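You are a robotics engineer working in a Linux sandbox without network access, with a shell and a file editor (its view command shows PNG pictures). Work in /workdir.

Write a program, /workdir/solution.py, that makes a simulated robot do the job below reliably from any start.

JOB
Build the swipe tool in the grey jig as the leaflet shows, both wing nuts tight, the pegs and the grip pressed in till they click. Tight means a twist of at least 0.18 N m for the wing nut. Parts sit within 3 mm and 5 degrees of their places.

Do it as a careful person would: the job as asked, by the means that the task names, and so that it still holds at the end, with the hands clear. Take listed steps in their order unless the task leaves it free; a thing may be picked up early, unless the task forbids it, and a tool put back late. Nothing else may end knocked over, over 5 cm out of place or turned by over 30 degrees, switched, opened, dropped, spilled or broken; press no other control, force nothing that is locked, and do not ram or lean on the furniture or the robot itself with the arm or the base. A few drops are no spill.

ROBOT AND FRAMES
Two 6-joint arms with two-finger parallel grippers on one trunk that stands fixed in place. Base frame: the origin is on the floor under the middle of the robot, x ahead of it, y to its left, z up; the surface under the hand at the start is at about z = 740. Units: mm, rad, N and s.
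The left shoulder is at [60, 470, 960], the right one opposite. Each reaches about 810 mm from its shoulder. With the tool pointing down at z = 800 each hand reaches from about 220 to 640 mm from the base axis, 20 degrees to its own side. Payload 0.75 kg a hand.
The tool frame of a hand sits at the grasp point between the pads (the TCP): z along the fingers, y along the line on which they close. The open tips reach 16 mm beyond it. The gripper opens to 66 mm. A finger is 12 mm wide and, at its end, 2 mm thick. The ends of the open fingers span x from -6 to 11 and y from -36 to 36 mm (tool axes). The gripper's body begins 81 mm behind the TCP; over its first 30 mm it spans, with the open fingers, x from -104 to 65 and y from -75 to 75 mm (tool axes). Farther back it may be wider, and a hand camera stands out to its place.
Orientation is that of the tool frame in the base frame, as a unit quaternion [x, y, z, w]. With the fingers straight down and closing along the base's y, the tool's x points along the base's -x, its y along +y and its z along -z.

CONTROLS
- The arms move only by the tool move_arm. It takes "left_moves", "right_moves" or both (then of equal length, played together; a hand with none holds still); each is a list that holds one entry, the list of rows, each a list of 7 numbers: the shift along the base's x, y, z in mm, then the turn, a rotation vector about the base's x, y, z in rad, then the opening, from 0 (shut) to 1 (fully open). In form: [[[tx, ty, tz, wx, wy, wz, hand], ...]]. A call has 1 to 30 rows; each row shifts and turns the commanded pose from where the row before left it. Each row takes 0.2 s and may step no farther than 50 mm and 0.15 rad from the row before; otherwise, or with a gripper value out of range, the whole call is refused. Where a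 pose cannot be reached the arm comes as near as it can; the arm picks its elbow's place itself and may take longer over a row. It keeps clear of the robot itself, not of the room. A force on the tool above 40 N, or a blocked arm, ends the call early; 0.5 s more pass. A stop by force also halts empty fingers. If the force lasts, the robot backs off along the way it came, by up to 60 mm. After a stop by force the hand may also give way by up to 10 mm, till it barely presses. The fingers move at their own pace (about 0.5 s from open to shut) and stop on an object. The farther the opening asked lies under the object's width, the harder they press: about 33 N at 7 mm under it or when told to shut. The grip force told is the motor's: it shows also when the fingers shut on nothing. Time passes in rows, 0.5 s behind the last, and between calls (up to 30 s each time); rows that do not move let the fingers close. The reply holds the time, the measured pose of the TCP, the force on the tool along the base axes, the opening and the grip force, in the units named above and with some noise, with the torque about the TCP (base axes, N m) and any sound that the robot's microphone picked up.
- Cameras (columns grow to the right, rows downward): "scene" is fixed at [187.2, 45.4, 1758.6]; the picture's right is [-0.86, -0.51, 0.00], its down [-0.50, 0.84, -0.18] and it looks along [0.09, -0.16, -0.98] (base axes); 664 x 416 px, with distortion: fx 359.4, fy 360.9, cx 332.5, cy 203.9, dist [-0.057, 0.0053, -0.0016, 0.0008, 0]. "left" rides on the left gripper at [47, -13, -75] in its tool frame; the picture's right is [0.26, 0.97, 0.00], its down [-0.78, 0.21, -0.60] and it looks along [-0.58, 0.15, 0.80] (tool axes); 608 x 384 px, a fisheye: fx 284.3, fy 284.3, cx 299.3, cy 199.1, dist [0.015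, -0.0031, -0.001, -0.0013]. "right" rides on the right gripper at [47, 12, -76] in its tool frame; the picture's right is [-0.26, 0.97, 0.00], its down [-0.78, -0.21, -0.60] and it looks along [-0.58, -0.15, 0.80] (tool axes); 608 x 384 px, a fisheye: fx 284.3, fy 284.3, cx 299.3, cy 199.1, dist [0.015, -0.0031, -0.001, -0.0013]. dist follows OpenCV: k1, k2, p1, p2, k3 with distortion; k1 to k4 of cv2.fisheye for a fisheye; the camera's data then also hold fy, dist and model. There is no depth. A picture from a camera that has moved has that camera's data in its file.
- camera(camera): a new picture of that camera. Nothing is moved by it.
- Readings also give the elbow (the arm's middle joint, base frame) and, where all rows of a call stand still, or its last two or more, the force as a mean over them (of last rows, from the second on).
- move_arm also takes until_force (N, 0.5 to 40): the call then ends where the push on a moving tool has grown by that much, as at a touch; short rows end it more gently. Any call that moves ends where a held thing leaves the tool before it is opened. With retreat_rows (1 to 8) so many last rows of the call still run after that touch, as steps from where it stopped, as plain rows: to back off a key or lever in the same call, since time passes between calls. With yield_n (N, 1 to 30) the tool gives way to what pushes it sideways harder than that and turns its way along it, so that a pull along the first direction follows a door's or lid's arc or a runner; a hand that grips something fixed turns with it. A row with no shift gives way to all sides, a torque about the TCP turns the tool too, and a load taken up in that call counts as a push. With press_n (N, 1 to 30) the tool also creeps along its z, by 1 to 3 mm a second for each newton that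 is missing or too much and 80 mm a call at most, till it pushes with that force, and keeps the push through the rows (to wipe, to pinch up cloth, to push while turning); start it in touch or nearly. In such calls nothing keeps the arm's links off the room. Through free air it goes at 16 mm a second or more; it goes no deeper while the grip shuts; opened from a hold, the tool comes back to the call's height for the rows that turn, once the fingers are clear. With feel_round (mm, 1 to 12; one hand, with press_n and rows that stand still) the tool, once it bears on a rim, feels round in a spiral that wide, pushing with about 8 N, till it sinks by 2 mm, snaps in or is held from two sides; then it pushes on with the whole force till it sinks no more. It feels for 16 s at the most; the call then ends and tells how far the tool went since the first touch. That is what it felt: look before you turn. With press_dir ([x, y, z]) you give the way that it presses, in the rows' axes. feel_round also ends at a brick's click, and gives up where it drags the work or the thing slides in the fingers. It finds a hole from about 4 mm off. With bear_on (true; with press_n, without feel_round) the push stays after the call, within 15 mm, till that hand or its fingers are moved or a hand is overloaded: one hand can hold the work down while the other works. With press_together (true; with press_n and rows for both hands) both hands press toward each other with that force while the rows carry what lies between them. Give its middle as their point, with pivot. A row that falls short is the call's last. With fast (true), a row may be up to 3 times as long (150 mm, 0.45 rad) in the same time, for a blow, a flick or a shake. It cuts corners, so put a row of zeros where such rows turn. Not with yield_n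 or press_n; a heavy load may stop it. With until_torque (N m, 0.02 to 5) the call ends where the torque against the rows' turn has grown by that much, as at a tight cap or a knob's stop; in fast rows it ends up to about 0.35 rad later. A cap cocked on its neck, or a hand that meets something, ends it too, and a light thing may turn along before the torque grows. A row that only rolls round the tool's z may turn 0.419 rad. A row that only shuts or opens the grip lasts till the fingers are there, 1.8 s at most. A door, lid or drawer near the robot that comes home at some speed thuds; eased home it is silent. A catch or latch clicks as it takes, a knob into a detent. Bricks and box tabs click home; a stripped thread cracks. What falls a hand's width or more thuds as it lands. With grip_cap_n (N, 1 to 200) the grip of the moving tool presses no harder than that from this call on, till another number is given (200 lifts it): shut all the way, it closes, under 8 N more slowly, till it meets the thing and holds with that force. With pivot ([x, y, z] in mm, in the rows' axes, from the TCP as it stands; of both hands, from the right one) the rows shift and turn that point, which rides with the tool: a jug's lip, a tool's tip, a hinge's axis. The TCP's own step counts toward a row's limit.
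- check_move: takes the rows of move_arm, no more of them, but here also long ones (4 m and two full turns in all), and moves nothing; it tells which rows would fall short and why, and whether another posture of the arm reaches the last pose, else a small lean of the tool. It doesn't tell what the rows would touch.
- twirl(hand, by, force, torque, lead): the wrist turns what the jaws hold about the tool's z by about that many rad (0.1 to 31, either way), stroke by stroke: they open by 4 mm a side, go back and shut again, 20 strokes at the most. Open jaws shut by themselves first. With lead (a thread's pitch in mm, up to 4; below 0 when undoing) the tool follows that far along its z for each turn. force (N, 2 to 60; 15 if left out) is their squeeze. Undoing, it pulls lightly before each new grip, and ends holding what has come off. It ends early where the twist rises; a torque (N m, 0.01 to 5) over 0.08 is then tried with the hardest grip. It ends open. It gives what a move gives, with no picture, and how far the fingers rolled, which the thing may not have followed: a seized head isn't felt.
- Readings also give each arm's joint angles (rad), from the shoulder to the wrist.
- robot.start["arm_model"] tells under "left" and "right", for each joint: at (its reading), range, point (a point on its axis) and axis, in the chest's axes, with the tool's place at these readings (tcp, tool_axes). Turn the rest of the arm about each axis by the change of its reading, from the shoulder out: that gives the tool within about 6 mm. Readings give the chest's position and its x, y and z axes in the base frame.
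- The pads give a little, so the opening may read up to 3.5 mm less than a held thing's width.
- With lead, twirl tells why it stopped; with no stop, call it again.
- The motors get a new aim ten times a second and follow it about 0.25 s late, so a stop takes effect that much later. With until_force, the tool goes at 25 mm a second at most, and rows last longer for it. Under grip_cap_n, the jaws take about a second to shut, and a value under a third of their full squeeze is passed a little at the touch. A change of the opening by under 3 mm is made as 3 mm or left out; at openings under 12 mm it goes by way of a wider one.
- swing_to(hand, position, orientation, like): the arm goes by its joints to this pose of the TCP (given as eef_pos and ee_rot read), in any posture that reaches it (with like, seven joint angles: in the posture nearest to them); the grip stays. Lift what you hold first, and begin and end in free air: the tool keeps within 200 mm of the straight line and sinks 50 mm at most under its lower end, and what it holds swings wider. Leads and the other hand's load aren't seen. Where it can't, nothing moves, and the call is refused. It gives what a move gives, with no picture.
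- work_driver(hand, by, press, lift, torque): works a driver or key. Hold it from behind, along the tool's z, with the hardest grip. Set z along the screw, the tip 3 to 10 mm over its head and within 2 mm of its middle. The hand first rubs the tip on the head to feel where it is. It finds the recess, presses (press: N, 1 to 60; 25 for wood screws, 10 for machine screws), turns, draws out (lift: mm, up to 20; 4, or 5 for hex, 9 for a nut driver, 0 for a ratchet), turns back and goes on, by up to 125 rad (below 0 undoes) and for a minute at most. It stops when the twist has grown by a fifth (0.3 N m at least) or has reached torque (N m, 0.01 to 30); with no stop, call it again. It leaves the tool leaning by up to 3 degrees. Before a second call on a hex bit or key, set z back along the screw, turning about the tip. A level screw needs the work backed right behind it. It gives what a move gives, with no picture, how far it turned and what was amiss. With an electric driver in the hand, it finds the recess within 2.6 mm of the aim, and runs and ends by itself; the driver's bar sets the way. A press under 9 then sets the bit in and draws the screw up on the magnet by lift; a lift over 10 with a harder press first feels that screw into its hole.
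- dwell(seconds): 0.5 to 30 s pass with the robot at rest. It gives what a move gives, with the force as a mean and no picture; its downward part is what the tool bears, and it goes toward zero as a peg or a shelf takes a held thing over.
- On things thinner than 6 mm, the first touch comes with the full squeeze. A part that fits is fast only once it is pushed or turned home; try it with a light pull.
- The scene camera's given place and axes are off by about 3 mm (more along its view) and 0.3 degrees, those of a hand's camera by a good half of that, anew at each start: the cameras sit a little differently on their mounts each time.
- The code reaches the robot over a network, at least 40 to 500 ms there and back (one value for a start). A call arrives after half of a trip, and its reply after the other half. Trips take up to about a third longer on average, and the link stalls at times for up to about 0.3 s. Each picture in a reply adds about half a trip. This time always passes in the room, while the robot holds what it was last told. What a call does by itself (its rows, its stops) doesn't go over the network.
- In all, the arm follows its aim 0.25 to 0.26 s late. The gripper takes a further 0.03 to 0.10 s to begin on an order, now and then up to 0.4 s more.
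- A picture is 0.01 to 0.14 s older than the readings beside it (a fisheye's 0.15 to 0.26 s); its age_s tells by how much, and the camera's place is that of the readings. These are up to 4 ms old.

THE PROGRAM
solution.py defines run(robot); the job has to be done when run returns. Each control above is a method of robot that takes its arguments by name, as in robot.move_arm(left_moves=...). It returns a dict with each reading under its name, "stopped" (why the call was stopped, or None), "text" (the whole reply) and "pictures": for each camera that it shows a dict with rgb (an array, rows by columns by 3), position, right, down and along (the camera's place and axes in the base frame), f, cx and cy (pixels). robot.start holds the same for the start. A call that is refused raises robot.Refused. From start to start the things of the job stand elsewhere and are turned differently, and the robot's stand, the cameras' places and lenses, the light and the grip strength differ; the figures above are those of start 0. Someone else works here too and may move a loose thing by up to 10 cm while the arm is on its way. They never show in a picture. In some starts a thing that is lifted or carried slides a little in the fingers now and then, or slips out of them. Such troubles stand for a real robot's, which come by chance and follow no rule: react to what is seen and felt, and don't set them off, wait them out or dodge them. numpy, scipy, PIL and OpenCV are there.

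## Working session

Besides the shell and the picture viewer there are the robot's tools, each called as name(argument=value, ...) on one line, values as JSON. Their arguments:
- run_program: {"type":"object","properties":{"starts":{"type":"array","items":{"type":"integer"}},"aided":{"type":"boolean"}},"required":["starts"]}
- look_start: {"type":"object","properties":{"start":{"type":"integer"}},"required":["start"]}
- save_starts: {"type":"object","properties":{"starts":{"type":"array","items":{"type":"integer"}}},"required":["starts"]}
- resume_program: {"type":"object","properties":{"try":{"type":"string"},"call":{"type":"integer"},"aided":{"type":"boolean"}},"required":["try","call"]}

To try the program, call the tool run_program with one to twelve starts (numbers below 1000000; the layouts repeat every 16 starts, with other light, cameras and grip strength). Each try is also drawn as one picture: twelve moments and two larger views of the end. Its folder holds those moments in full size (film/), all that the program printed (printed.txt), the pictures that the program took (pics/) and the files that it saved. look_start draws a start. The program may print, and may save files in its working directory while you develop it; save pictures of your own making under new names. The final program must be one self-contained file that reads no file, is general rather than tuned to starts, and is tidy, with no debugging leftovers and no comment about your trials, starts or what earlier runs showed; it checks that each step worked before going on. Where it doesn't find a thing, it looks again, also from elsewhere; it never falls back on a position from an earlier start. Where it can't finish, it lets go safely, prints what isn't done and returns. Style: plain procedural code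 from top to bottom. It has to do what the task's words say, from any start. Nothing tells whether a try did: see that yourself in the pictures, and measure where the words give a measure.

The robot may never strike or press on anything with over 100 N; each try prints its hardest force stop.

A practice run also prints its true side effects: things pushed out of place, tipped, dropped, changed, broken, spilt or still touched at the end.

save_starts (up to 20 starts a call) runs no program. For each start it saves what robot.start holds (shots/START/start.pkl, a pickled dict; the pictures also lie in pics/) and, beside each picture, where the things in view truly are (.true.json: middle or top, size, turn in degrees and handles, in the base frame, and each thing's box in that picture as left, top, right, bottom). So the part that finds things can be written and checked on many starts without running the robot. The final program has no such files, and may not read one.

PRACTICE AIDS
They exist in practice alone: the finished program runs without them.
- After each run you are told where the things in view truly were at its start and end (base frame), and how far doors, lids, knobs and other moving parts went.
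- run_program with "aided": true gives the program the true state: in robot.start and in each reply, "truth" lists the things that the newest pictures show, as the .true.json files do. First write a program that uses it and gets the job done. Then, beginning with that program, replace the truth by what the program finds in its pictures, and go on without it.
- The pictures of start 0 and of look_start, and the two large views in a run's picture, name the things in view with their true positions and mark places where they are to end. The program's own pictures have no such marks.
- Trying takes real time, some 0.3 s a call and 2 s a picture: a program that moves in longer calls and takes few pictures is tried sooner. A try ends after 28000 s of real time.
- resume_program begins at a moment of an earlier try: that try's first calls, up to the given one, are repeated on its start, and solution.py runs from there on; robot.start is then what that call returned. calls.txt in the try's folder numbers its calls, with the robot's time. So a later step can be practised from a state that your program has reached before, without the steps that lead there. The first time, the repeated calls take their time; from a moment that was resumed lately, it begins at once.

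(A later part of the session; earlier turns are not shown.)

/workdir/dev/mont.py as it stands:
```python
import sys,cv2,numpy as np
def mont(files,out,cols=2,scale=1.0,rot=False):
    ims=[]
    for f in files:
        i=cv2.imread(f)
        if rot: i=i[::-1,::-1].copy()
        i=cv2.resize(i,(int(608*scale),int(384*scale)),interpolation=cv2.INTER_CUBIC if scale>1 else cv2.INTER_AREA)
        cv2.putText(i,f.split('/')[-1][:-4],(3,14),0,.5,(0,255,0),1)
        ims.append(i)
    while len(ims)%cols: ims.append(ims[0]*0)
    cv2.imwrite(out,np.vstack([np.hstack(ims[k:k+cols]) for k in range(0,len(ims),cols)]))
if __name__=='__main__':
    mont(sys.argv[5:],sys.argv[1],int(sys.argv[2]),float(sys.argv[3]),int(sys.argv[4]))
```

```bash
cd /workdir; cat > dev/kin.py <<'E'
import numpy as np
from scipy.spatial.transform import Rotation as Rot
def rv(w): return Rot.from_rotvec(w).as_matrix()
def lg(R): return Rot.from_matrix(R).as_rotvec()
J6=[0,1,3,4,5,6]
def model(start,h):
    m=start['arm_model'][h]
    C=np.array(start['chest position']);A=np.array(start['chest axes']).T
    ax=np.array(m['axis'])[J6]@A.T; ax/=np.linalg.norm(ax,axis=1)[:,None]
    U,_,V=np.linalg.svd(A@np.array(m['tool_axes']).T)
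    return dict(at=np.array(m['at'])[J6],pt=np.array(m['point'])[J6]@A.T+C,ax=ax,p=A@m['tcp']+C,R=U@V,rng=np.array(m['range'])[J6])
def fk(m,q):
    R=np.eye(3);t=np.zeros(3);P=[];A=[]
    for i in range(6):
        P.append(R@m['pt'][i]+t);A.append(R@m['ax'][i])
        Ri=rv(m['ax'][i]*(q[i]-m['at'][i]))
        t=R@(m['pt'][i]-Ri@m['pt'][i])+t;R=R@Ri
    p=R@m['p']+t;P=np.array(P);A=np.array(A)
    return p,R@m['R'],np.vstack([np.cross(A,p-P).T,A.T])
def ik(m,p,R,q):
    q=np.array(q,float)
    for _ in range(30):
        p1,R1,J=fk(m,q);e=np.r_[p-p1,lg(R@R1.T)]
        q=q+np.clip(np.linalg.solve(J,e),-.3,.3)
        if np.abs(e).max()<1e-5:break
    return q
E
cat > /tmp/a.py <<'E'
import sys;sys.path.insert(0,'dev')
from kin import *
import pickle
np.set_printoptions(precision=1,suppress=True,linewidth=200)
LOG,st=pickle.load(open('runs/003_start0/log.pkl','rb'))
m=model(st,'right');qp=None;qmp=None
for i,(h,(p,R),r) in enumerate(LOG):
    q=np.array(r[h+'_joint angles'])[J6]
    qc=ik(m,p,R,q)
    p1,R1,J=fk(m,q)
    if qp is None: qp=qc;qmp=q
    tau=J.T@np.r_[np.array(r[h+'_wrist_force'])/1000,r[h+'_torque']]
    if i%2==0 or i<30: print(i,'dc',(qc-qp)*1e3,'lag',(q-qc)*1e3,'tau',tau, 'fk',p1-r[h+'_eef_pos'] if i<3 else '')
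    qp=qc;qmp=q
E
python3 /tmp/a.py | sed 's/  */ /g' | head -70
```

```text
0 dc [0. 0. 0. 0. 0. 0.] lag [ -5. -5.7 24.4 1.4 -15.8 -7. ] tau [ 0. 1.7 4.6 -0.1 3. -0. ] fk [ 0.4 -0.6 -0.7]
1 dc [ 0. -0. 0. -0. -0. 0.] lag [ -5. -5.7 22.4 2.4 -15.8 -7. ] tau [-0.6 1.2 4. -0.2 2.8 -0. ] fk [ 0.6 -0.3 -0.3]
2 dc [0. 0. 0. 0. 0. 0.] lag [ -5. -5.7 22.4 2.4 -15.8 -7. ] tau [-0.1 1.8 4.3 -0.1 2.7 -0.1] fk [ 0.5 -0.4 -0.3]
3 dc [-0. 0. -0. -0. 0. -0.] lag [ -3. -5.7 22.4 2.4 -15.8 -7. ] tau [-0. 1. 3.6 -0.1 2.5 -0.1] fk 
4 dc [ 0. 0. -0. 0. 0. 0.] lag [ -3. -5.7 20.4 2.4 -15.8 -7. ] tau [ 0.4 1. 3.1 0.1 2.1 -0. ] fk 
5 dc [ -2.7 5.4 -10.4 -0. 4.9 -2.7] lag [ -0.3 -8.2 27.8 2.4 -16.7 -4.3] tau [-0.3 1.8 4.8 -0.1 3.2 -0.1] fk 
6 dc [ -2.7 5.5 -10.5 -0. 5. -2.7] lag [ 2.4 -6.7 22.3 2.4 -14.7 -1.6] tau [ 0. 1.9 4.8 -0. 3.1 -0. ] fk 
7 dc [ -2.7 5.6 -10.7 -0. 5.1 -2.7] lag [ 2. -10.3 28. 2.4 -16.8 1.1] tau [-0. 2.4 5.2 -0.1 3.3 0. ] fk 
8 dc [ -2.6 5.7 -10.8 -0. 5.2 -2.6] lag [ 0.7 -9. 26.8 2.4 -14.9 -0.3] tau [-0. 1.8 4.6 -0.1 3.1 0. ] fk 
9 dc [ -2.6 5.7 -11. -0. 5.2 -2.6] lag [ 3.3 -7.7 23.8 2.4 -14.2 1.3] tau [ 0.2 1.2 4.2 0.1 3. -0. ] fk 
10 dc [ -2.6 5.8 -11.2 -0. 5.3 -2.6] lag [ 3. -8.5 26. 2.4 -16.5 2. ] tau [ 0.1 1.9 4.9 -0. 3.3 0. ] fk 
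11 dc [ 2.6 -5.8 11.2 0. -5.3 2.6] lag [ 0.3 -0.7 12.8 2.4 -9.2 -2.7] tau [-0.1 -1.9 -1.7 -0.1 -0.5 -0. ] fk 
12 dc [ 2.6 -5.7 11. 0. -5.2 2.6] lag [-2.3 5. 6.8 2.4 -7.9 -5.3] tau [-0.2 -1.8 -2.7 -0.1 -1.3 -0. ] fk 
13 dc [ 2.6 -5.7 10.8 0. -5.2 2.6] lag [-4. 10.7 10. 2.4 -7.8 -5.9] tau [-0.2 -1.5 -3.9 -0.1 -2.5 -0. ] fk 
14 dc [ 2.7 -5.6 10.7 0. -5.1 2.7] lag [-2.6 16.3 6.3 2.4 -5.7 -5.6] tau [-0.1 -1.2 -4.1 -0.1 -2.8 -0. ] fk 
15 dc [ 2.7 -5.5 10.5 0. -5. 2.7] lag [-2.3 19.8 6.8 2.4 -6.7 -4.3] tau [-0.1 -0.8 -4.6 -0.1 -3.5 -0. ] fk 
16 dc [ 2.7 -5.4 10.4 0. -4.9 2.7] lag [-3. 25.3 10.4 2.4 -9.8 -4. ] tau [-0.8 -1.1 -5.3 -0.2 -4. 0. ] fk 
17 dc [ 2.7 -5.4 10.2 0. -4.9 2.7] lag [ -1.7 22.7 12.2 1.4 -11.9 -4.7] tau [-0.3 -0.7 -4.9 0. -3.7 -0. ] fk 
18 dc [ 2.7 -5.3 10.1 0. -4.8 2.7] lag [ -3.4 22. 12.1 1.4 -11.1 -5.4] tau [-0.5 -0.5 -5. -0. -3.9 0. ] fk 
19 dc [ 2.7 -5.2 10. 0. -4.7 2.7] lag [ -2.1 24.2 11.1 1.4 -11.4 -5.1] tau [ 0.2 -0.2 -4.7 0.2 -3.8 0. ] fk 
20 dc [ 2.7 -5.2 9.8 0. -4.7 2.7] lag [ -1.9 24.4 12.3 1.4 -11.7 -1.8] tau [-0.5 -0.1 -4.8 -0.1 -3.8 0. ] fk 
21 dc [ 2.8 -5.1 9.7 0. -4.6 2.8] lag [ -0.6 23.5 10.5 1.3 -12.1 -3.6] tau [ 0.1 -0.8 -5.1 0.1 -3.8 0. ] fk 
22 dc [ 2.8 -5.1 9.6 0. -4.5 2.8] lag [ -1.4 20.6 14.9 1.3 -13.6 -4.4] tau [-0.4 -0.3 -4.9 -0.1 -3.8 0. ] fk 
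23 dc [ -8.3 15.4 -29.2 -0. 13.8 -8.3] lag [ 4.9 5.2 32.1 1.4 -23.4 3.9] tau [0.1 2.1 2.6 0.2 1. 0.1] fk 
24 dc [ -8.2 15.9 -30.3 -0. 14.4 -8.1] lag [ 2. -10.7 31.4 1.4 -22.8 3. ] tau [0.3 1.9 4.7 0.2 3. 0.1] fk 
25 dc [-1.3 2.7 -5.2 -0. 2.5 -1.3] lag [ 3.4 -12.4 32.6 1.4 -21.2 3.4] tau [-0.5 1.6 4.6 -0. 3.1 0.1] fk 
26 dc [-1.3 2.7 -5.2 -0. 2.5 -1.3] lag [ 3.7 -13.2 32.8 1.4 -21.7 2.7] tau [-0.1 1.5 4.7 0.1 3.1 0. ] fk 
27 dc [-1.3 2.8 -5.2 -0. 2.5 -1.3] lag [ 3. -11.9 33. 1.4 -21.2 2.1] tau [-0.1 1.2 4.3 0.1 3. 0. ] fk 
28 dc [-1.3 2.8 -5.3 -0. 2.5 -1.3] lag [ 4.4 -11.7 33.3 1.4 -23.7 3.4] tau [0.2 2.1 5. 0.2 3.2 0.1] fk 
29 dc [ 0. -0. 0. -0. -0. 0.] lag [ 2.4 -9.7 33.3 1.4 -21.7 3.4] tau [0.3 1.7 4.5 0.2 3. 0.1] fk 
30 dc [ 0. -0. 0. 0. -0. 0.] lag [ 2.4 -9.7 31.3 1.4 -21.7 3.4] tau [0.2 1.6 4. 0.1 2.6 0.1] fk 
32 dc [ 2.5 6. -11.4 0. 5.5 2.5] lag [ -2.6 -11.6 31. 1.4 -22.5 -1.6] tau [0.1 1.5 4.6 0.1 3.2 0. ] fk 
34 dc [ 2.5 6.2 -11.8 0. 5.6 2.5] lag [ -2.6 -12.8 33.5 1.4 -22.7 -4.6] tau [-0.1 1.7 4.6 0. 3.2 -0. ] fk 
36 dc [ 2.5 6.4 -12.2 0. 5.8 2.5] lag [ -1.5 -11.4 33.6 1.4 -22.2 -4.5] tau [0. 1.6 4.6 0.1 3.2 0. ] fk 
38 dc [-2.5 -6.3 12. -0. -5.7 -2.5] lag [ 3.4 1.2 12.5 1.4 -12.7 0.4] tau [-0.5 -2. -3. -0.1 -1.5 0. ] fk 
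40 dc [-2.5 -6.1 11.6 -0. -5.5 -2.5] lag [ 2.4 13.4 14. 1.4 -11.5 2.4] tau [-0.1 -0.8 -3.9 -0. -2.9 0. ] fk 
42 dc [-2.5 -5.9 11.3 -0. -5.4 -2.5] lag [ 4.4 21.3 15.3 1.4 -12.7 3.4] tau [ 0.1 -0.4 -5.2 0.1 -4.2 0. ] fk 
44 dc [-2.5 -5.8 11. -0. -5.2 -2.6] lag [ 2.5 22.9 14.3 1.4 -13.2 3.5] tau [ 0.1 -0.9 -5.4 0.1 -4.1 0. ] fk 
46 dc [-2.6 -5.6 10.7 -0. -5.1 -2.6] lag [ 3.6 22.2 15.8 1.4 -13. 4.6] tau [-0. -0.8 -5.2 0. -3.9 0. ] fk 
48 dc [-2.6 -5.5 10.4 -0. -4.9 -2.6] lag [ 3.8 20.2 15.9 1.4 -14.1 2.8] tau [ 0.5 -0.2 -4.8 0.3 -3.8 0. ] fk 
50 dc [ 7.6 17.3 -32.9 0. 15.6 7.7] lag [ -0.6 -13.7 36.3 1.4 -23.7 -3.6] tau [ 0.3 1.6 4.8 0.1 3.2 -0. ] fk 
52 dc [ 1.3 3. -5.7 0. 2.7 1.3] lag [ -2.1 -12.6 33.6 1.4 -22.1 -2.1] tau [ 0.1 1.3 4.1 0. 2.8 -0. ] fk 
54 dc [ 1.3 3. -5.7 0. 2.7 1.3] lag [ -2.6 -12.6 33. -0.6 -22.5 -3.6] tau [ 0.3 1.9 4.9 0.1 3.2 -0. ] fk 
56 dc [0. 0. 0. 0. 0. 0.] lag [ -0.6 -11.6 33. -0.6 -22.5 -3.6] tau [ 0.1 1.4 3.5 0.1 2.3 -0. ] fk 
58 dc [ 0. -2.5 -2.1 -0. 4.7 0. ] lag [ -0.6 -6.5 30.2 -0.6 -22.8 -3.6] tau [-0.4 0.6 2.4 -0.1 1.6 -0. ] fk 
60 dc [ 0. -2.5 -2.2 -0. 4.7 0. ] lag [ -0.6 -1.5 29.6 -0.6 -21.2 -3.6] tau [-0.3 2.1 3.6 -0.1 2. -0. ] fk 
62 dc [ 0. -2.4 -2.4 -0. 4.8 0. ] lag [ -0.6 3.4 28.3 -0.6 -20.7 -3.7] tau [-0.3 2.7 3.5 -0.1 1.7 0. ] fk 
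64 dc [-0. 2.4 2.3 0. -4.7 -0. ] lag [ -0.6 -1.5 23.6 -0.6 -14.2 -3.6] tau [ 0.6 -0.5 -0.1 0.2 0.3 -0. ] fk 
66 dc [-0. 2.5 2.2 0. -4.7 -0. ] lag [ -0.6 -6.5 19.2 -0.6 -11.8 -3.6] tau [-0.1 -0.5 0.5 -0.1 0.9 -0. ] fk 
68 dc [-0. 2.6 2.1 0. -4.6 -0. ] lag [ -0.6 -11.6 15. -0.6 -11.5 -3.6] tau [ 0.2 -1.9 -0.9 0.1 0.3 -0. ] fk 
70 dc [-0. 2.7 1.9 0. -4.6 -0. ] lag [ -0.6 -10.9 17.1 -0.6 -14.3 -3.6] tau [-0.2 -2.4 -1.6 -0. -0.1 0. ] fk 
72 dc [-0. 2.7 1.8 0. -4.5 -0. ] lag [ -0.6 -11.3 14.5 -0.6 -12.2 -3.6] tau [-0.3 -2.1 -1.4 -0.1 -0.1 -0. ] fk 
74 dc [-0. 2.8 1.7 0. -4.5 -0. ] lag [ -0.6 -9.8 18. -0.6 -12.3 -3.6] tau [-0.3 -1.5 -0.2 -0.1 0.6 -0. ] fk 
76 dc [ 0. -8. -5.8 -0. 13.7 0. ] lag [ -0.6 6.4 29. -0.6 -22.5 -3.6] tau [-0. 2.5 3.1 -0. 1.4 -0. ] fk 
78 dc [ 0. -1.3 -1. -0. 2.3 0. ] lag [ -0.6 7. 30.1 -0.6 -21.1 -3.6] tau [0.2 1.6 1.7 0.1 0.5 0. ] fk 
80 dc [ 0. -1.3 -1.1 -0. 2.3 0. ] lag [ -0.6 9.5 32.2 -0.6 -22.8 -3.6] tau [ 0.5 1.9 0.8 0.2 -0.4 -0. ] fk 
82 dc [0. 0. 0. 0. 0. 0.] lag [ -0.6 9.5 30.2 -0.6 -20.8 -3.6] tau [-0.6 1.7 0.5 -0.2 -0.5 -0. ] fk 
84 dc [0. 0. 0. 0. 0. 0.] lag [ -0.6 19.1 31.8 -0.6 -22. -1.7] tau [ 0. 2.9 1. 0. -0.7 -0. ] fk 
86 dc [ -0. 23.6 24.6 0. -48.2 -0. ] lag [ -0.6 -6.5 16.2 -0.6 -11.8 -3.6] tau [ 0.2 -2.2 -2.7 0. -1.2 -0. ] fk 
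88 dc [-0. -0. 0. 0. -0. -0.] lag [ -0.6 -6.5 19.2 -0.6 -13.8 -3.6] tau [-0.2 -1.4 -1.8 -0. -0.8 0. ] fk 
90 dc [-0. 0. -0. 0. -0. -0.] lag [ -0.6 17.1 26.8 -0.6 -20. -1.7] tau [ 0. 3.1 1.8 0. -0.1 -0. ] fk 
92 dc [ -0. 23.6 24.6 0. -48.2 -0. ] lag [ -0.6 -7.5 12.2 -0.6 -11.8 -1.6] tau [ 0.2 -2.2 -2. 0.1 -0.5 -0. ] fk 
94 dc [-0. -0. 0. 0. -0. -0.] lag [ -0.6 -6.5 18.2 -0.6 -15.8 -3.6] tau [ 0.2 -1.9 -1.7 0.1 -0.5 0. ] fk 
96 dc [0. 0. 0. 0. 0. 0.] lag [ -0.6 -0.2 23.8 -0.6 -22.6 -1.6] tau [-0.1 -0.5 -0.3 -0. -0.1 0. ] fk 
98 dc [ -0. 6.2 5.6 0. -11.8 -0. ] lag [ -0.6 -6.5 18.2 -0.6 -11.8 -1.6] tau [-0.3 -1.6 -0.9 -0.1 0.1 -0. ] fk 
100 dc [0. 0. 0. 0. 0. 0.] lag [ -0.6 -6.5 18.2 -0.6 -11.8 -1.6] tau [ 0.4 -1.4 -0.6 0.1 0.3 -0. ] fk 
102 dc [0. 0. 0. 0. 0. 0.] lag [ -0.6 -0.2 23.8 -0.6 -23.6 -1.6] tau [-0.3 -0. -0.3 -0.1 -0.4 -0. ] fk 
104 dc [ -0. 6.2 5.6 0. -11.8 -0. ] lag [ -0.6 -6.5 19.2 -0.6 -11.8 -1.6] tau [-0.3 -0.9 -0.3 -0.1 0.3 -0. ] fk 
106 dc [ 0. -0. -0. 0. 0. 0.] lag [ -0.6 -4.5 19.2 -0.6 -11.8 -1.6] tau [ 0.2 -0.9 -0.1 0.1 0.5 -0. ] fk 
```

```bash
cd /workdir; cat > /tmp/a.py <<'E'
import sys;sys.path.insert(0,'dev')
from kin import *
import pickle
np.set_printoptions(precision=2,suppress=True,linewidth=200)
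LOG,st=pickle.load(open('runs/003_start0/log.pkl','rb'))
m=model(st,'right');L=[];T=[];T2=[];F=[]
for i,(h,(p,R),r) in enumerate(LOG):
    q=np.array(r[h+'_joint angles'])[J6]
    qc=ik(m,p,R,q)
    p1,R1,J=fk(m,q)
    L.append((q-qc)*1e3);T.append(J[:3].T@np.array(r[h+'_wrist_force'])/1000);T2.append(J[3:].T@r[h+'_torque']);F.append(np.r_[r[h+'_wrist_force'],r[h+'_torque']])
L=np.array(L);T=np.array(T);T2=np.array(T2);F=np.array(F)
import matplotlib
E
python3 /tmp/a.py 2>&1 | tail -1; sed -i '$d' /tmp/a.py; cat >> /tmp/a.py <<'E'
A=np.c_[L,np.ones(len(L))]
for nm,Y in (('tauF',T),('tauT',T2),('F',F)):
    X=np.linalg.lstsq(A,Y,rcond=None)[0];print(nm);print(X.T*[1e3,1e3,1e3,1e3,1e3,1e3,1]);print('res',(A@X-Y).std(0),'sd',Y.std(0))
E
python3 /tmp/a.py
```

```text
ModuleNotFoundError: No module named 'matplotlib'
tauF
[[  15.49   -3.17    0.16  -42.99    0.88   17.11    0.06]
 [ -15.32   62.61  267.48  341.04   21.97  -71.73   -5.74]
 [ -23.26  -89.61  403.08  628.98   73.42 -144.75   -8.06]
 [   5.49   -0.99   -0.15  -15.76    0.22    5.98    0.02]
 [ -11.02 -106.27  230.67  398.65   53.72  -96.73   -4.44]
 [  -0.     -0.02    0.04    0.07    0.01   -0.02   -0.  ]]
res [0.27 0.71 1.17 0.09 0.71 0.  ] sd [0.28 1.91 3.67 0.1  2.57 0.  ]
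tauT
[[ -0.09  -0.31  -0.65  -3.45  -0.11  -5.81   0.  ]
 [  0.95  -0.95 -19.11 -66.66  32.    14.19   1.02]
 [  0.95  -0.95 -19.11 -66.66  32.    14.19   1.02]
 [ -0.77   0.62  -1.15   0.64  -3.51   5.99   0.  ]
 [  0.95  -0.94 -19.11 -66.65  32.    14.18   1.02]
 [  0.09   0.29   0.62   3.3    0.11   5.8   -0.  ]]
res [0.02 0.12 0.12 0.04 0.12 0.02] sd [0.03 0.31 0.31 0.04 0.31 0.03]
F
[[   18.04   365.77  -792.31 -1306.18  -186.37   312.61    15.14]
 [   61.96   380.88  -844.9  -1498.    -198.96   368.04    16.25]
 [   23.37  -253.54  -200.18  -178.63    29.05    -3.17     4.88]
 [   -1.3      1.07    12.96    48.23   -25.86    -7.32    -0.74]
 [    0.11    -0.24   -14.13   -45.89    19.18    12.86     0.7 ]
 [   -0.09    -0.31    -0.65    -3.45    -0.11    -5.81     0.  ]]
res [2.5  2.61 0.64 0.08 0.09 0.02] sd [8.83 9.33 2.88 0.23 0.22 0.03]
```

```bash
cd /workdir; cat > dev/base0.py <<'E'
import numpy as np, cv2, pickle, time
from scipy.spatial.transform import Rotation as Rot
np.set_printoptions(precision=2, suppress=True, linewidth=200)
J6=[0,1,3,4,5,6]
def rv(w): return cv2.Rodrigues(np.asarray(w,float))[0]
def lg(R): return Rot.from_matrix(R).as_rotvec()
def tf(R=np.eye(3),p=(0,0,0)):
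    T=np.eye(4);T[:3,:3]=R;T[:3,3]=p;return T
def inv(T): return tf(T[:3,:3].T,-T[:3,:3].T@T[:3,3])
def ap(T,P): return np.asarray(P,float)@T[:3,:3].T+T[:3,3]
def rx(d): return rv([np.radians(d),0,0])
def ry(d): return rv([0,np.radians(d),0])
def rz(d): return rv([0,0,np.radians(d)])
DOWN=np.diag([-1.,1,-1])
def ori(yaw=0,pitch=0,roll=0): return rz(yaw)@ry(-pitch)@rx(roll)@DOWN
def model(start,h):
    m=start['arm_model'][h]
    C=np.array(start['chest position']);A=np.array(start['chest axes']).T
    ax=np.array(m['axis'])[J6]@A.T; ax/=np.linalg.norm(ax,axis=1)[:,None]
    U,_,V=np.linalg.svd(A@np.array(m['tool_axes']).T)
    return dict(at=np.array(m['at'])[J6],pt=np.array(m['point'])[J6]@A.T+C,ax=ax,T=tf(U@V,A@m['tcp']+C),rng=np.array(m['range'])[J6])
def fk(m,q):
    R=np.eye(3);t=np.zeros(3);P=[];A=[]
    for i in range(6):
        P.append(R@m['pt'][i]+t);A.append(R@m['ax'][i])
        Ri=rv(m['ax'][i]*(q[i]-m['at'][i]))
        t=R@(m['pt'][i]-Ri@m['pt'][i])+t;R=R@Ri
    T=tf(R,t)@m['T'];P=np.array(P);A=np.array(A)
    return T,np.vstack([np.cross(A,T[:3,3]-P).T,A.T])
def diff(A,B): return np.r_[A[:3,3]-B[:3,3],lg(A[:3,:3]@B[:3,:3].T)]
def ik(m,T,q):
    q=np.array(q,float)
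    for _ in range(40):
        T1,J=fk(m,q);e=diff(T,T1)
        if np.abs(e*[1,1,1,300,300,300]).max()<1e-3:return q
        d=np.linalg.solve(J,e);q=q+d*min(1,.3/np.abs(d).max())
    return None
def between(A,B,s):
    d=diff(B,A);return tf(rv(d[3:]*s)@A[:3,:3],A[:3,3]+d[:3]*s)
def pose_of(r,h): return tf(Rot.from_quat(r[h+'_ee_rot']).as_matrix(),r[h+'_eef_pos'])
def path(m,q,T,step=25,turn=.1):
    A=fk(m,q)[0];d=diff(T,A)
    n=int(max(1,np.ceil(np.linalg.norm(d[:3])/step),np.ceil(np.linalg.norm(d[3:])/turn)))
    Q=[]
    for k in range(n):
        q1=ik(m,between(A,T,(k+1)/n),q)
        if q1 is None or (q1<m['rng'][:,0]+.08).any() or (q1>m['rng'][:,1]-.08).any() or np.abs(q1-q).max()>.5: return None
        q=q1;Q.append(q)
    return Q
E
cat dev/base0.py > solution.py; cat >> solution.py <<'E'
def run(robot):
    st=robot.start
    LOG=[]
    rng=np.random.default_rng(int(st['left_eef_pos'][0]*10))
    M={h:model(st,h) for h in('left','right')}
    U={h:np.array(st[h+'_joint angles'])[J6] for h in M}
    def go(h,T,g=1.0,pic=True):
        Q=path(M[h],U[h],T,30,.12)
        if Q is None: return False
        A=fk(M[h],U[h])[0];rows=[]
        for q in Q:
            B=fk(M[h],q)[0];rows.append([float(x) for x in diff(B,A)]+[g]);A=B
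        for k in range(0,len(rows),28):
            r=robot.move_arm(**{h+'_moves':[rows[k:k+28]+[[0,0,0,0,0,0,g]]]})
            if r['stopped']: print('STOP',r['stopped'])
        e=dict(h=h,Q=[U[h]]+Q,r={k:v for k,v in r.items() if k!='pictures'})
        U[h]=Q[-1]
        if pic: e['pic']=robot.camera(camera=h)['pictures'][h]
        LOG.append(e)
        return True
    tr={t['name']:t for t in st['truth']}
    c=np.array(tr['swipe paddle']['centre'])
    go('left',tf(ori(),[330,330,1000]),pic=False)
    for h in('right','left'):
        n=0
        while n<(36 if h=='right' else 16):
            R=ori(rng.uniform(-110,110),rng.uniform(-35,40),rng.uniform(-25,25))
            p=c+[rng.uniform(-40,70),rng.uniform(-70,70),0]-R@[0,0,rng.uniform(50,160)]
            if p[2]<830 or p[0]>500: continue
            n+=go(h,tf(R,p))
        if h=='right':
            for t in st['truth']:
                if t['name'] in('wing nut','guide peg','teal grip','parts block'):
                    n=0;k=0
                    while n<4 and k<200:
                        k+=1
                        R=ori(rng.uniform(-130,130),rng.uniform(-15,45),0)
                        p=np.array(t['centre'])-R@[0,0,rng.uniform(50,75) if t['name']!='parts block' else 120]
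                        if p[2]<800 or p[0]>520: continue
                        go(h,tf(fk(M[h],U[h])[0][:3,:3],fk(M[h],U[h])[0][:3,3]*[1,1,0]+[0,0,850]),pic=False) if path(M[h],U[h],tf(R,p)) else 0
                        n+=go(h,tf(R,p))
            go('right',tf(ori(),[330,-330,1000]),pic=False)
    c=np.array(tr['strip rest']['centre'])
    n=0
    while n<10:
        R=ori(rng.uniform(-110,110),rng.uniform(-25,40),rng.uniform(-25,25))
        p=c+[rng.uniform(-30,30),rng.uniform(-40,40),0]-R@[0,0,rng.uniform(70,150)]
        if p[2]<815 or p[0]>500: continue
        n+=go('left',tf(R,p))
    pickle.dump((LOG,st),open('log.pkl','wb'))
E
```

```text
(no output)
```

run_program(starts=[3,15], aided=true)

```text
start 3: the program ran to its end; ended at 337 s after 186 calls; force stops 0; side effects: none; picture: runs/004_start3/film.png
truly, at the start (base frame, mm): swipe sheet middle [483.0, 240.0, 761.0], turned 4.0 degrees; rubber strip middle [488.0, 180.0, 761.0], turned 4.0 degrees; clamp bar middle [492.0, 127.0, 763.0], turned 4.0 degrees; wing nut middle [322.0, -236.0, 747.0], turned -84.0 degrees; wing nut middle [425.0, -373.0, 747.0], turned -155.0 degrees; guide peg middle [597.0, -205.0, 747.0], turned -14.0 degrees; guide peg middle [296.0, -293.0, 747.0], turned -52.0 degrees; teal grip middle [293.0, -75.0, 751.0], turned 165.0 degrees; swipe paddle middle [428.0, -25.0, 768.0], turned -90.0 degrees; strip rest middle [487.0, 190.0, 750.0], turned -86.0 degrees; parts block middle [440.0, -240.0, 750.0], turned -90.0 degrees; leaflet middle [704.0, 46.0, 873.0], turned -87.0 degrees
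truly, at the end (base frame, mm): swipe sheet middle [483.0, 240.0, 761.0], turned 4.0 degrees; rubber strip middle [488.0, 180.0, 761.0], turned 4.0 degrees; clamp bar middle [492.0, 127.0, 763.0], turned 4.0 degrees; wing nut middle [322.0, -236.0, 747.0], turned -84.0 degrees; wing nut middle [425.0, -373.0, 747.0], turned -155.0 degrees; guide peg middle [597.0, -205.0, 747.0], turned -14.0 degrees; guide peg middle [296.0, -293.0, 747.0], turned -52.0 degrees; teal grip middle [293.0, -75.0, 751.0], turned 165.0 degrees; strip rest middle [487.0, 190.0, 750.0], turned -86.0 degrees; swipe paddle middle [428.0, -25.0, 768.0], turned -90.0 degrees; parts block middle [440.0, -240.0, 750.0], turned -90.0 degrees; leaflet middle [704.0, 46.0, 873.0], turned -87.0 degrees; teal t-shirt middle [453.0, -670.0, 770.0], its own corners (two of the hem, then the upper outer ends) [[376.0, -649.0, 742.0], [442.0, -699.0, 745.0], [441.0, -756.0, 741.0], [398.0, -581.0, 741.0]], the middle of its top edge [552.0, -695.0, 749.0], 17% lying open

start 15: the program ran to its end; ended at 314 s after 169 calls; force stops 0; side effects: none; picture: runs/004_start15/film.png
truly, at the start (base frame, mm): swipe sheet middle [408.0, 274.0, 761.0], turned -1.0 degrees; rubber strip middle [407.0, 214.0, 761.0], turned -1.0 degrees; clamp bar middle [406.0, 161.0, 763.0], turned -1.0 degrees; wing nut middle [505.0, -312.0, 761.0], turned -144.0 degrees; wing nut middle [590.0, -98.0, 747.0], turned -122.0 degrees; guide peg middle [572.0, -287.0, 747.0], turned -151.0 degrees; guide peg middle [559.0, -214.0, 747.0], turned -9.0 degrees; teal grip middle [298.0, -257.0, 754.0], turned 49.0 degrees; strip rest middle [407.0, 224.0, 750.0], turned -91.0 degrees; swipe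 paddle middle [428.0, -25.0, 768.0], turned -90.0 degrees; parts block middle [416.0, -259.0, 750.0], turned -88.0 degrees; leaflet middle [721.0, 36.0, 873.0], turned -90.0 degrees
truly, at the end (base frame, mm): swipe sheet middle [408.0, 274.0, 761.0], turned -1.0 degrees; rubber strip middle [407.0, 214.0, 761.0], turned -1.0 degrees; clamp bar middle [406.0, 161.0, 763.0], turned -1.0 degrees; wing nut middle [505.0, -312.0, 761.0], turned -144.0 degrees; wing nut middle [590.0, -98.0, 747.0], turned -122.0 degrees; guide peg middle [572.0, -287.0, 747.0], turned -151.0 degrees; guide peg middle [559.0, -214.0, 747.0], turned -9.0 degrees; teal grip middle [298.0, -257.0, 754.0], turned 49.0 degrees; strip rest middle [407.0, 224.0, 750.0], turned -91.0 degrees; swipe paddle middle [428.0, -25.0, 768.0], turned -90.0 degrees; parts block middle [416.0, -259.0, 750.0], turned -88.0 degrees; leaflet middle [721.0, 36.0, 873.0], turned -90.0 degrees; teal t-shirt middle [453.0, -670.0, 770.0], its own corners (two of the hem, then the upper outer ends) [[376.0, -649.0, 742.0], [442.0, -699.0, 745.0], [441.0, -756.0, 741.0], [398.0, -581.0, 741.0]], the middle of its top edge [552.0, -695.0, 749.0], 17% lying open
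```

```bash
cd /workdir; ls runs; ls -la runs/004*/ runs/005*/; du -sh runs; df -h /workdir
```

```text
002_start0
003_start0
004_start15
004_start3
runs/004_start15/:
total 56052
drwxr-xr-x 4 agent agent     4096 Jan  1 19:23 .
drwxr-xr-x 6 agent agent     4096 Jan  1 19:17 ..
-rw-r--r-- 1 agent agent     3237 Jan  1  1970 calls.txt
drwxr-xr-x 2 agent agent     4096 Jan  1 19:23 film
-rw-r--r-- 1 agent agent  1440115 Jan  1  1970 film.png
-rw-r--r-- 1 agent agent 55924311 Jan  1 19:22 log.pkl
drwxr-xr-x 2 agent agent     4096 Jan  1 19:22 pics
-rw-r--r-- 1 agent agent        0 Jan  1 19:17 printed.txt
-rw-r--r-- 1 agent agent     4624 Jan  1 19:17 solution.py

runs/004_start3/:
total 60092
drwxr-xr-x 4 agent agent     4096 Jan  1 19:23 .
drwxr-xr-x 6 agent agent     4096 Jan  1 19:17 ..
-rw-r--r-- 1 agent agent     3578 Jan  1  1970 calls.txt
drwxr-xr-x 2 agent agent     4096 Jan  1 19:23 film
-rw-r--r-- 1 agent agent  1327318 Jan  1  1970 film.png
-rw-r--r-- 1 agent agent 60171321 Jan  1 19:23 log.pkl
drwxr-xr-x 2 agent agent     4096 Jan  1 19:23 pics
-rw-r--r-- 1 agent agent        0 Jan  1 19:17 printed.txt
-rw-r--r-- 1 agent agent     4624 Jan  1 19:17 solution.py
188M	runs
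Filesystem      Size  Used Avail Use% Mounted on
/dev/vda        252G  1.6G   80G   2% /ls: cannot access 'runs/005*/': No such file or directory
```

```bash
cd /workdir; F=($(ls runs/004_start3/pics/*.png | tail -n +4)); echo ${#F[@]}; python3 dev/mont.py /tmp/a.png 4 0.75 0 ${F[@]:0:12}; python3 dev/mont.py /tmp/b.png 4 0.75 0 ${F[@]:36:24}
```

```text
82
```

View /tmp/a.png

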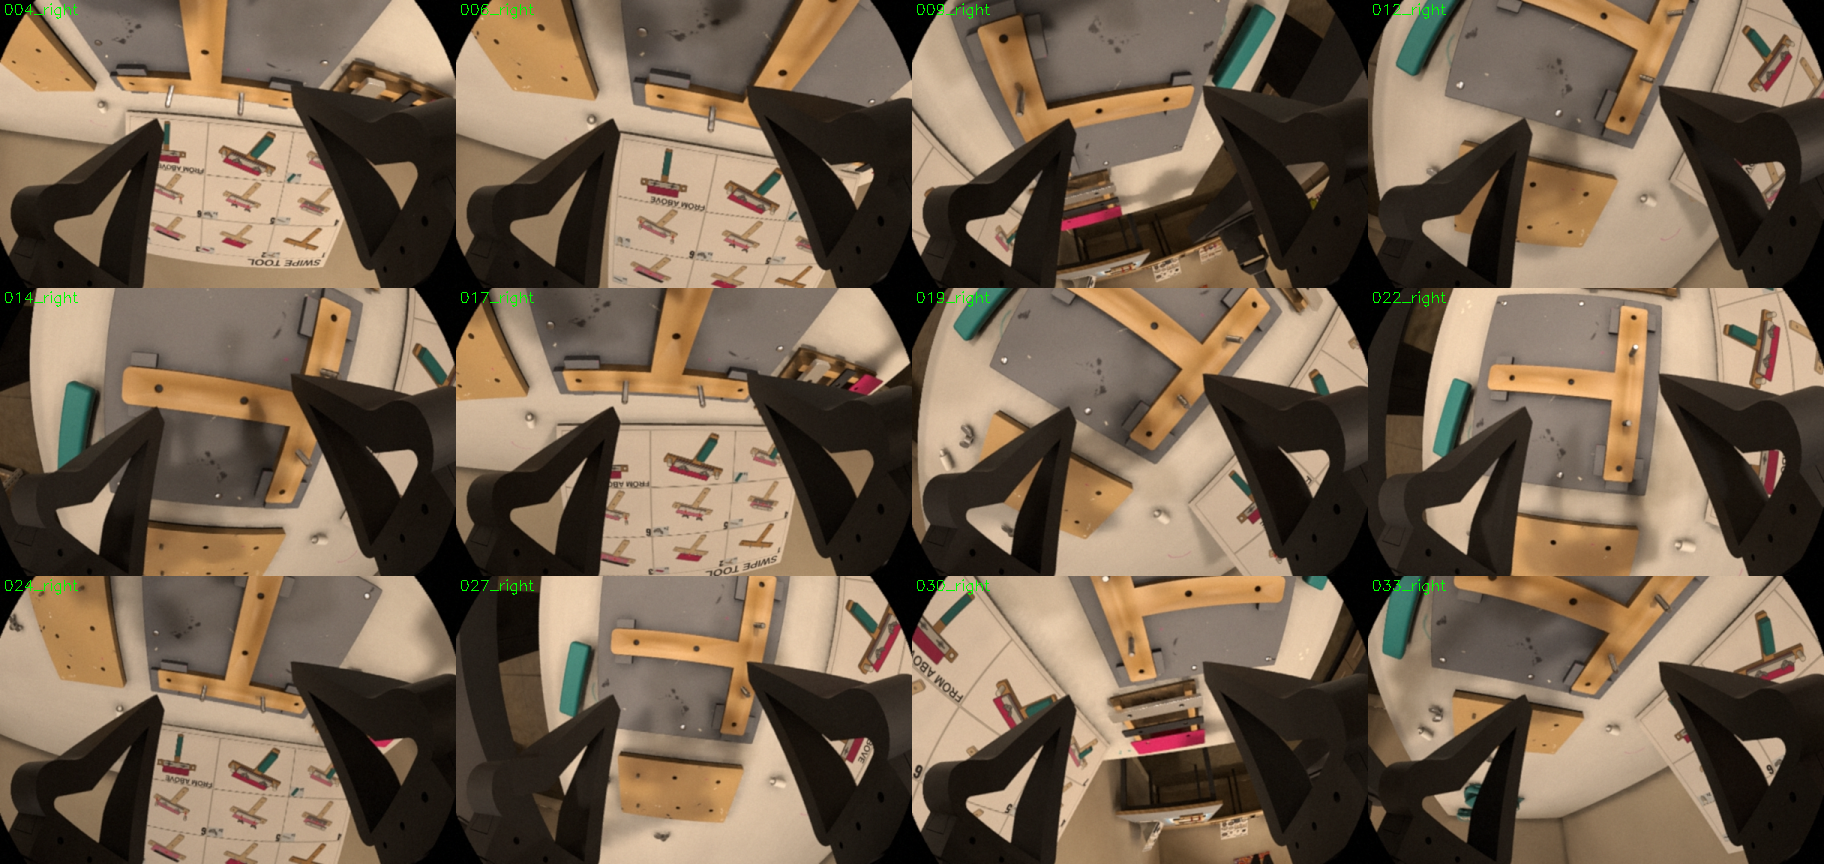

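View /tmp/b.png

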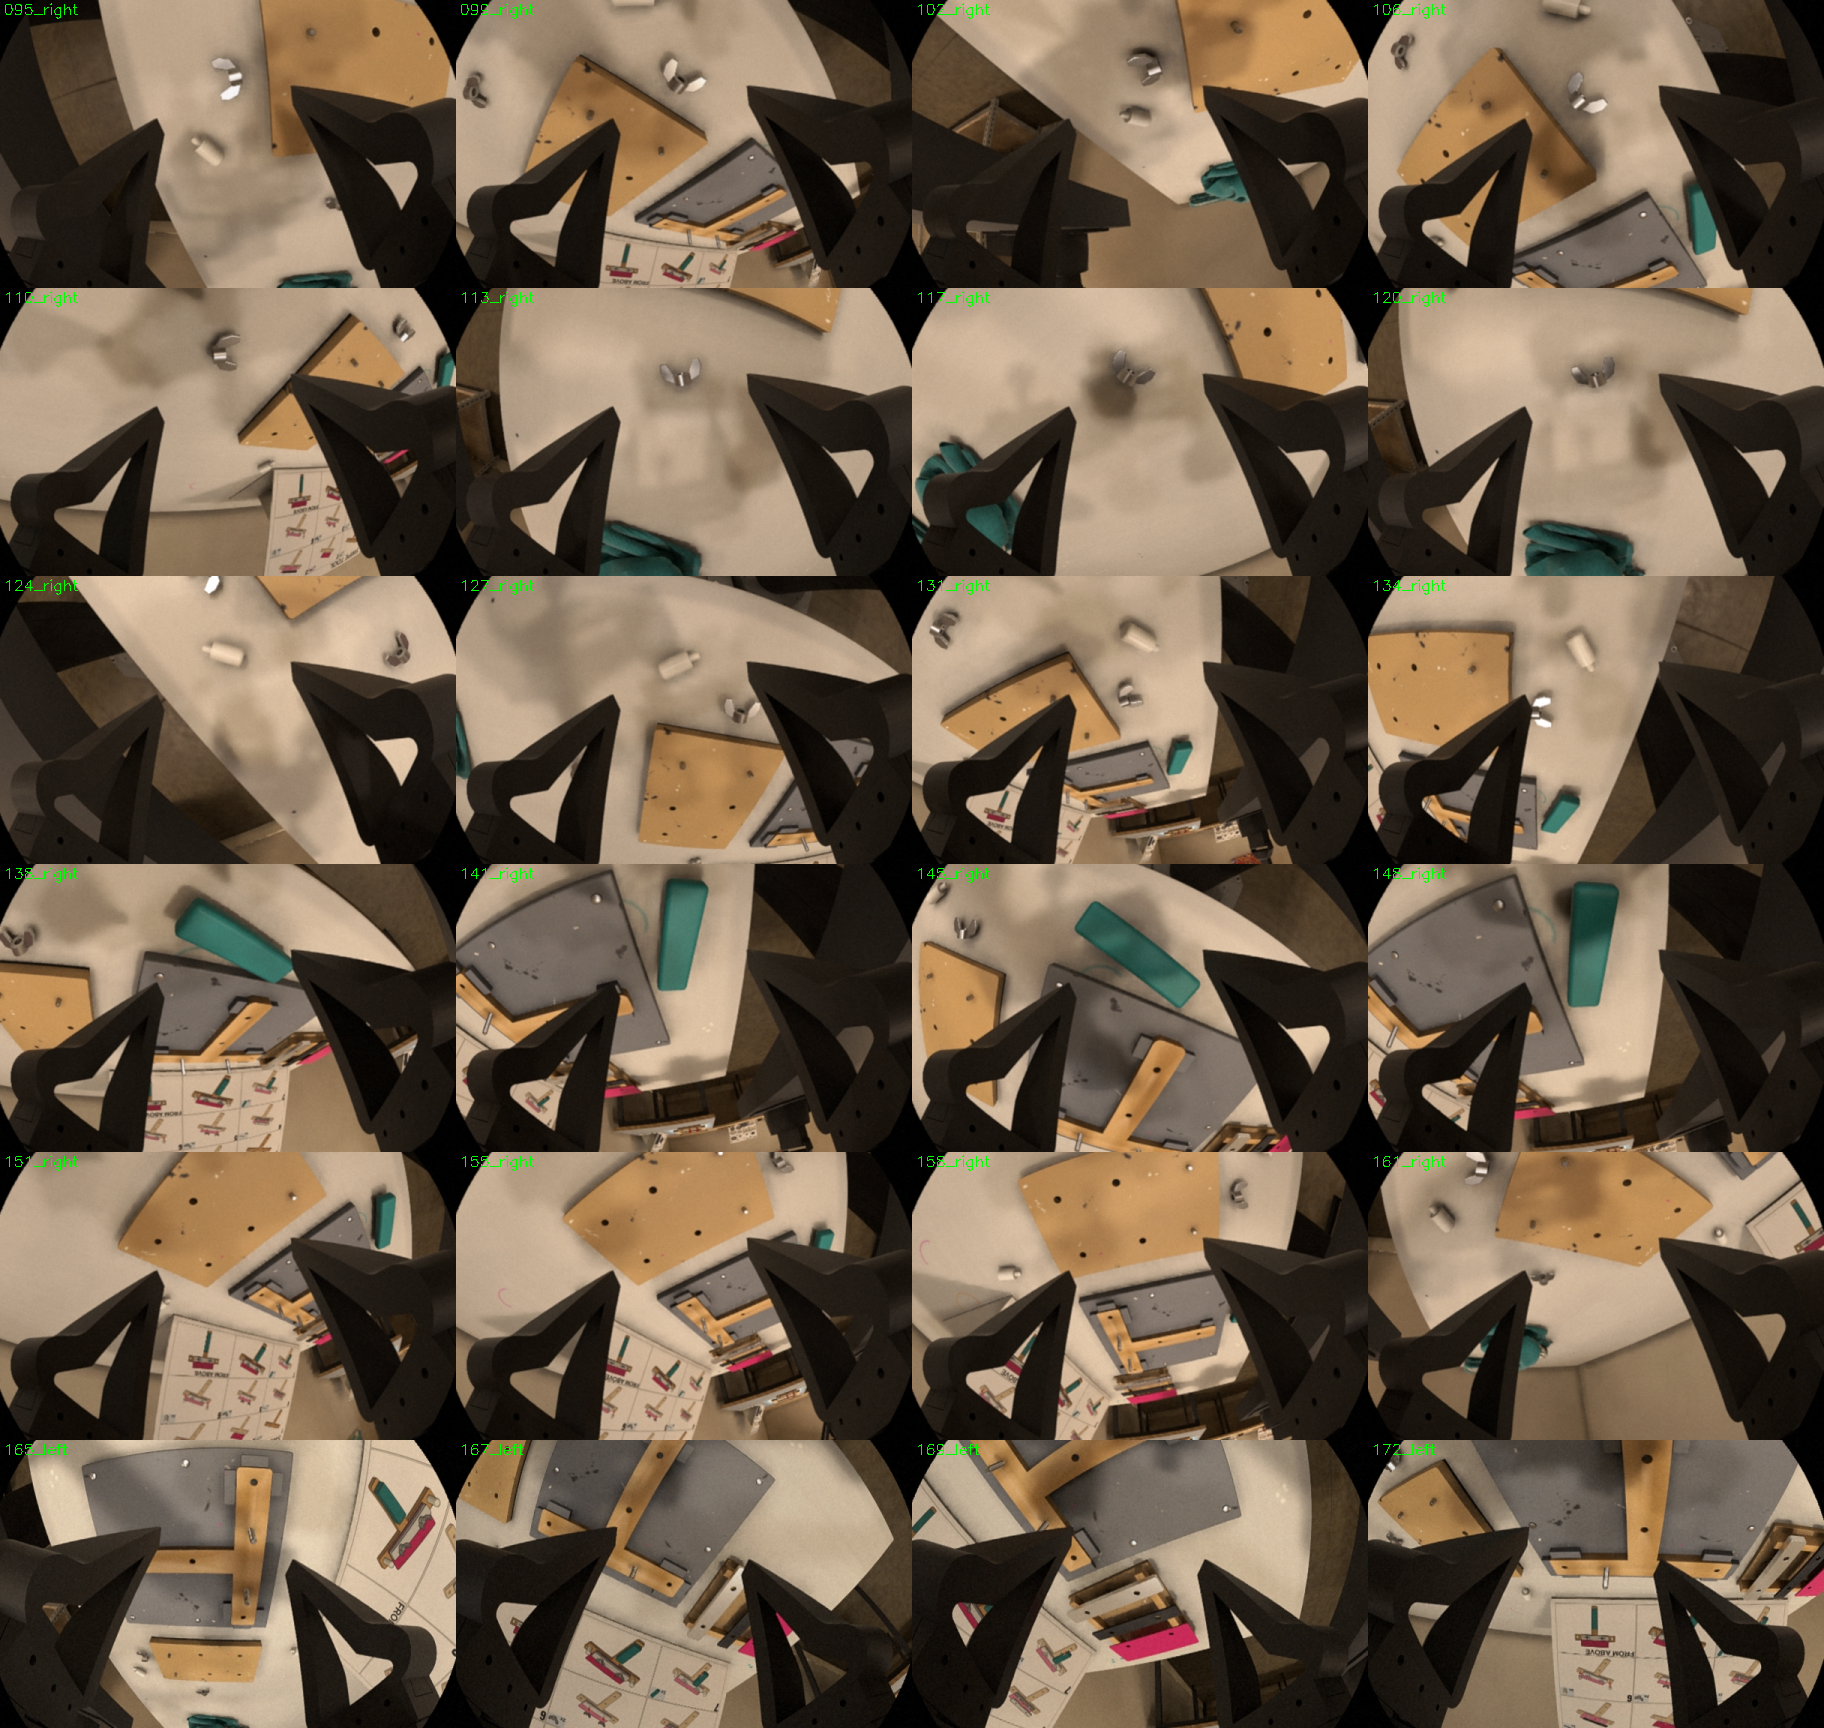

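```bash
cd /workdir; cat > dev/cam.py <<'E'
from base0 import *
def cam_pose(c):
    U,_,V=np.linalg.svd(np.c_[c['right'],c['down'],c['along']]);return tf(U@V,c['position'])
def proj(c,P):
    P=np.asarray(P,float);k=c['dist']
    if c['model']=='fisheye':
        r=np.hypot(P[...,0],P[...,1])+1e-9;t=np.arctan2(r,P[...,2]);t2=t*t
        s=t*(1+t2*(k[0]+t2*(k[1]+t2*(k[2]+t2*k[3]))))/r
        return np.stack([c['cx']+c['f']*s*P[...,0],c['cy']+c['fy']*s*P[...,1]],-1)
    x=P[...,0]/P[...,2];y=P[...,1]/P[...,2];r2=x*x+y*y;s=1+r2*(k[0]+r2*(k[1]+r2*k[4]))
    return np.stack([c['cx']+c['f']*(x*s+2*k[2]*x*y+k[3]*(r2+2*x*x)),c['cy']+c['fy']*(y*s+k[2]*(r2+2*y*y)+2*k[3]*x*y)],-1)
def rays(c,uv):
    uv=np.asarray(uv,float);k=c['dist']
    x=(uv[...,0]-c['cx'])/c['f'];y=(uv[...,1]-c['cy'])/c['fy'];d=np.hypot(x,y)+1e-9;t=d.copy()
    for _ in range(8):
        t2=t*t;t=d/(1+t2*(k[0]+t2*(k[1]+t2*(k[2]+t2*k[3]))))
    return np.stack([np.sin(t)*x/d,np.sin(t)*y/d,np.cos(t)],-1)
def rect(c,C,z,x0,x1,y0,y1,s):
    X,Y=np.meshgrid(np.arange(x0,x1,1/s),np.arange(y1,y0,-1/s))
    uv=proj(c,ap(inv(C),np.stack([X,Y,X*0+z],-1))).astype(np.float32)
    return cv2.remap(np.ascontiguousarray(c['rgb'][...,::-1]),uv[...,0],uv[...,1],cv2.INTER_CUBIC)
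def grid(im,x0,x1,y0,y1,s,step=10):
    im=im.copy()
    for x in range(int(np.ceil(x0/step)*step),int(x1),step):
        for y in range(int(np.ceil(y0/step)*step),int(y1),step):
            cv2.circle(im,(int(round((x-x0)*s)),int(round((y1-y)*s))),1,(0,255,0) if x%50 or y%50 else (0,0,255),-1)
        if x%(2*step)==0: cv2.putText(im,str(x),(int((x-x0)*s)-8,12),0,.35,(255,255,0),1)
    for y in range(int(np.ceil(y0/step)*step),int(y1),step):
        if y%(2*step)==0: cv2.putText(im,str(y),(0,int((y1-y)*s)+3),0,.35,(255,255,0),1)
    return im
E
cat > /tmp/a.py <<'E'
import sys;sys.path.insert(0,'dev')
from cam import *
LOG,st=pickle.load(open('runs/004_start3/log.pkl','rb'))
P=[e for e in LOG if 'pic' in e]
e=P[7];c=e['pic'];print({k:v for k,v in c.items() if k!='rgb'},e['r']['right_eef_pos'])
for e in P[:3]+P[-2:]: print(inv(pose_of(e['r'],e['h']))@cam_pose(e['pic']))
cv2.imwrite('/tmp/a.png',cv2.resize(c['rgb'][:300,100:450,::-1],None,fx=4,fy=4,interpolation=cv2.INTER_CUBIC))
E
python3 /tmp/a.py
```

```text
{'position': array([452.5, -61.1, 966.6]), 'right': array([0.98, 0.2 , 0.06]), 'down': array([ 0.19, -0.98,  0.11]), 'along': array([ 0.08, -0.09, -0.99]), 'f': 284.3, 'cx': 299.3, 'cy': 199.1, 'fy': 284.3, 'dist': array([ 0.01, -0.  , -0.  , -0.  ]), 'model': 'fisheye', 'age_s': 0.198} [458.8, -62.8, 877.1]
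[[ -0.26  -0.77  -0.58  47.44]
 [  0.97  -0.2   -0.15  11.79]
 [  0.    -0.6    0.8  -75.14]
 [  0.     0.     0.     1.  ]]
[[ -0.26  -0.78  -0.58  47.52]
 [  0.97  -0.21  -0.15  11.74]
 [  0.    -0.6    0.8  -75.35]
 [  0.     0.     0.     1.  ]]
[[ -0.26  -0.78  -0.58  48.09]
 [  0.97  -0.21  -0.15  12.64]
 [  0.    -0.6    0.8  -75.73]
 [  0.     0.     0.     1.  ]]
[[  0.25  -0.78  -0.58  46.25]
 [  0.97   0.2    0.15 -12.55]
 [ -0.    -0.6    0.8  -75.37]
 [  0.     0.     0.     1.  ]]
[[  0.25  -0.78  -0.58  47.44]
 [  0.97   0.2    0.15 -12.99]
 [  0.    -0.6    0.8  -75.54]
 [  0.     0.     0.     1.  ]]
```

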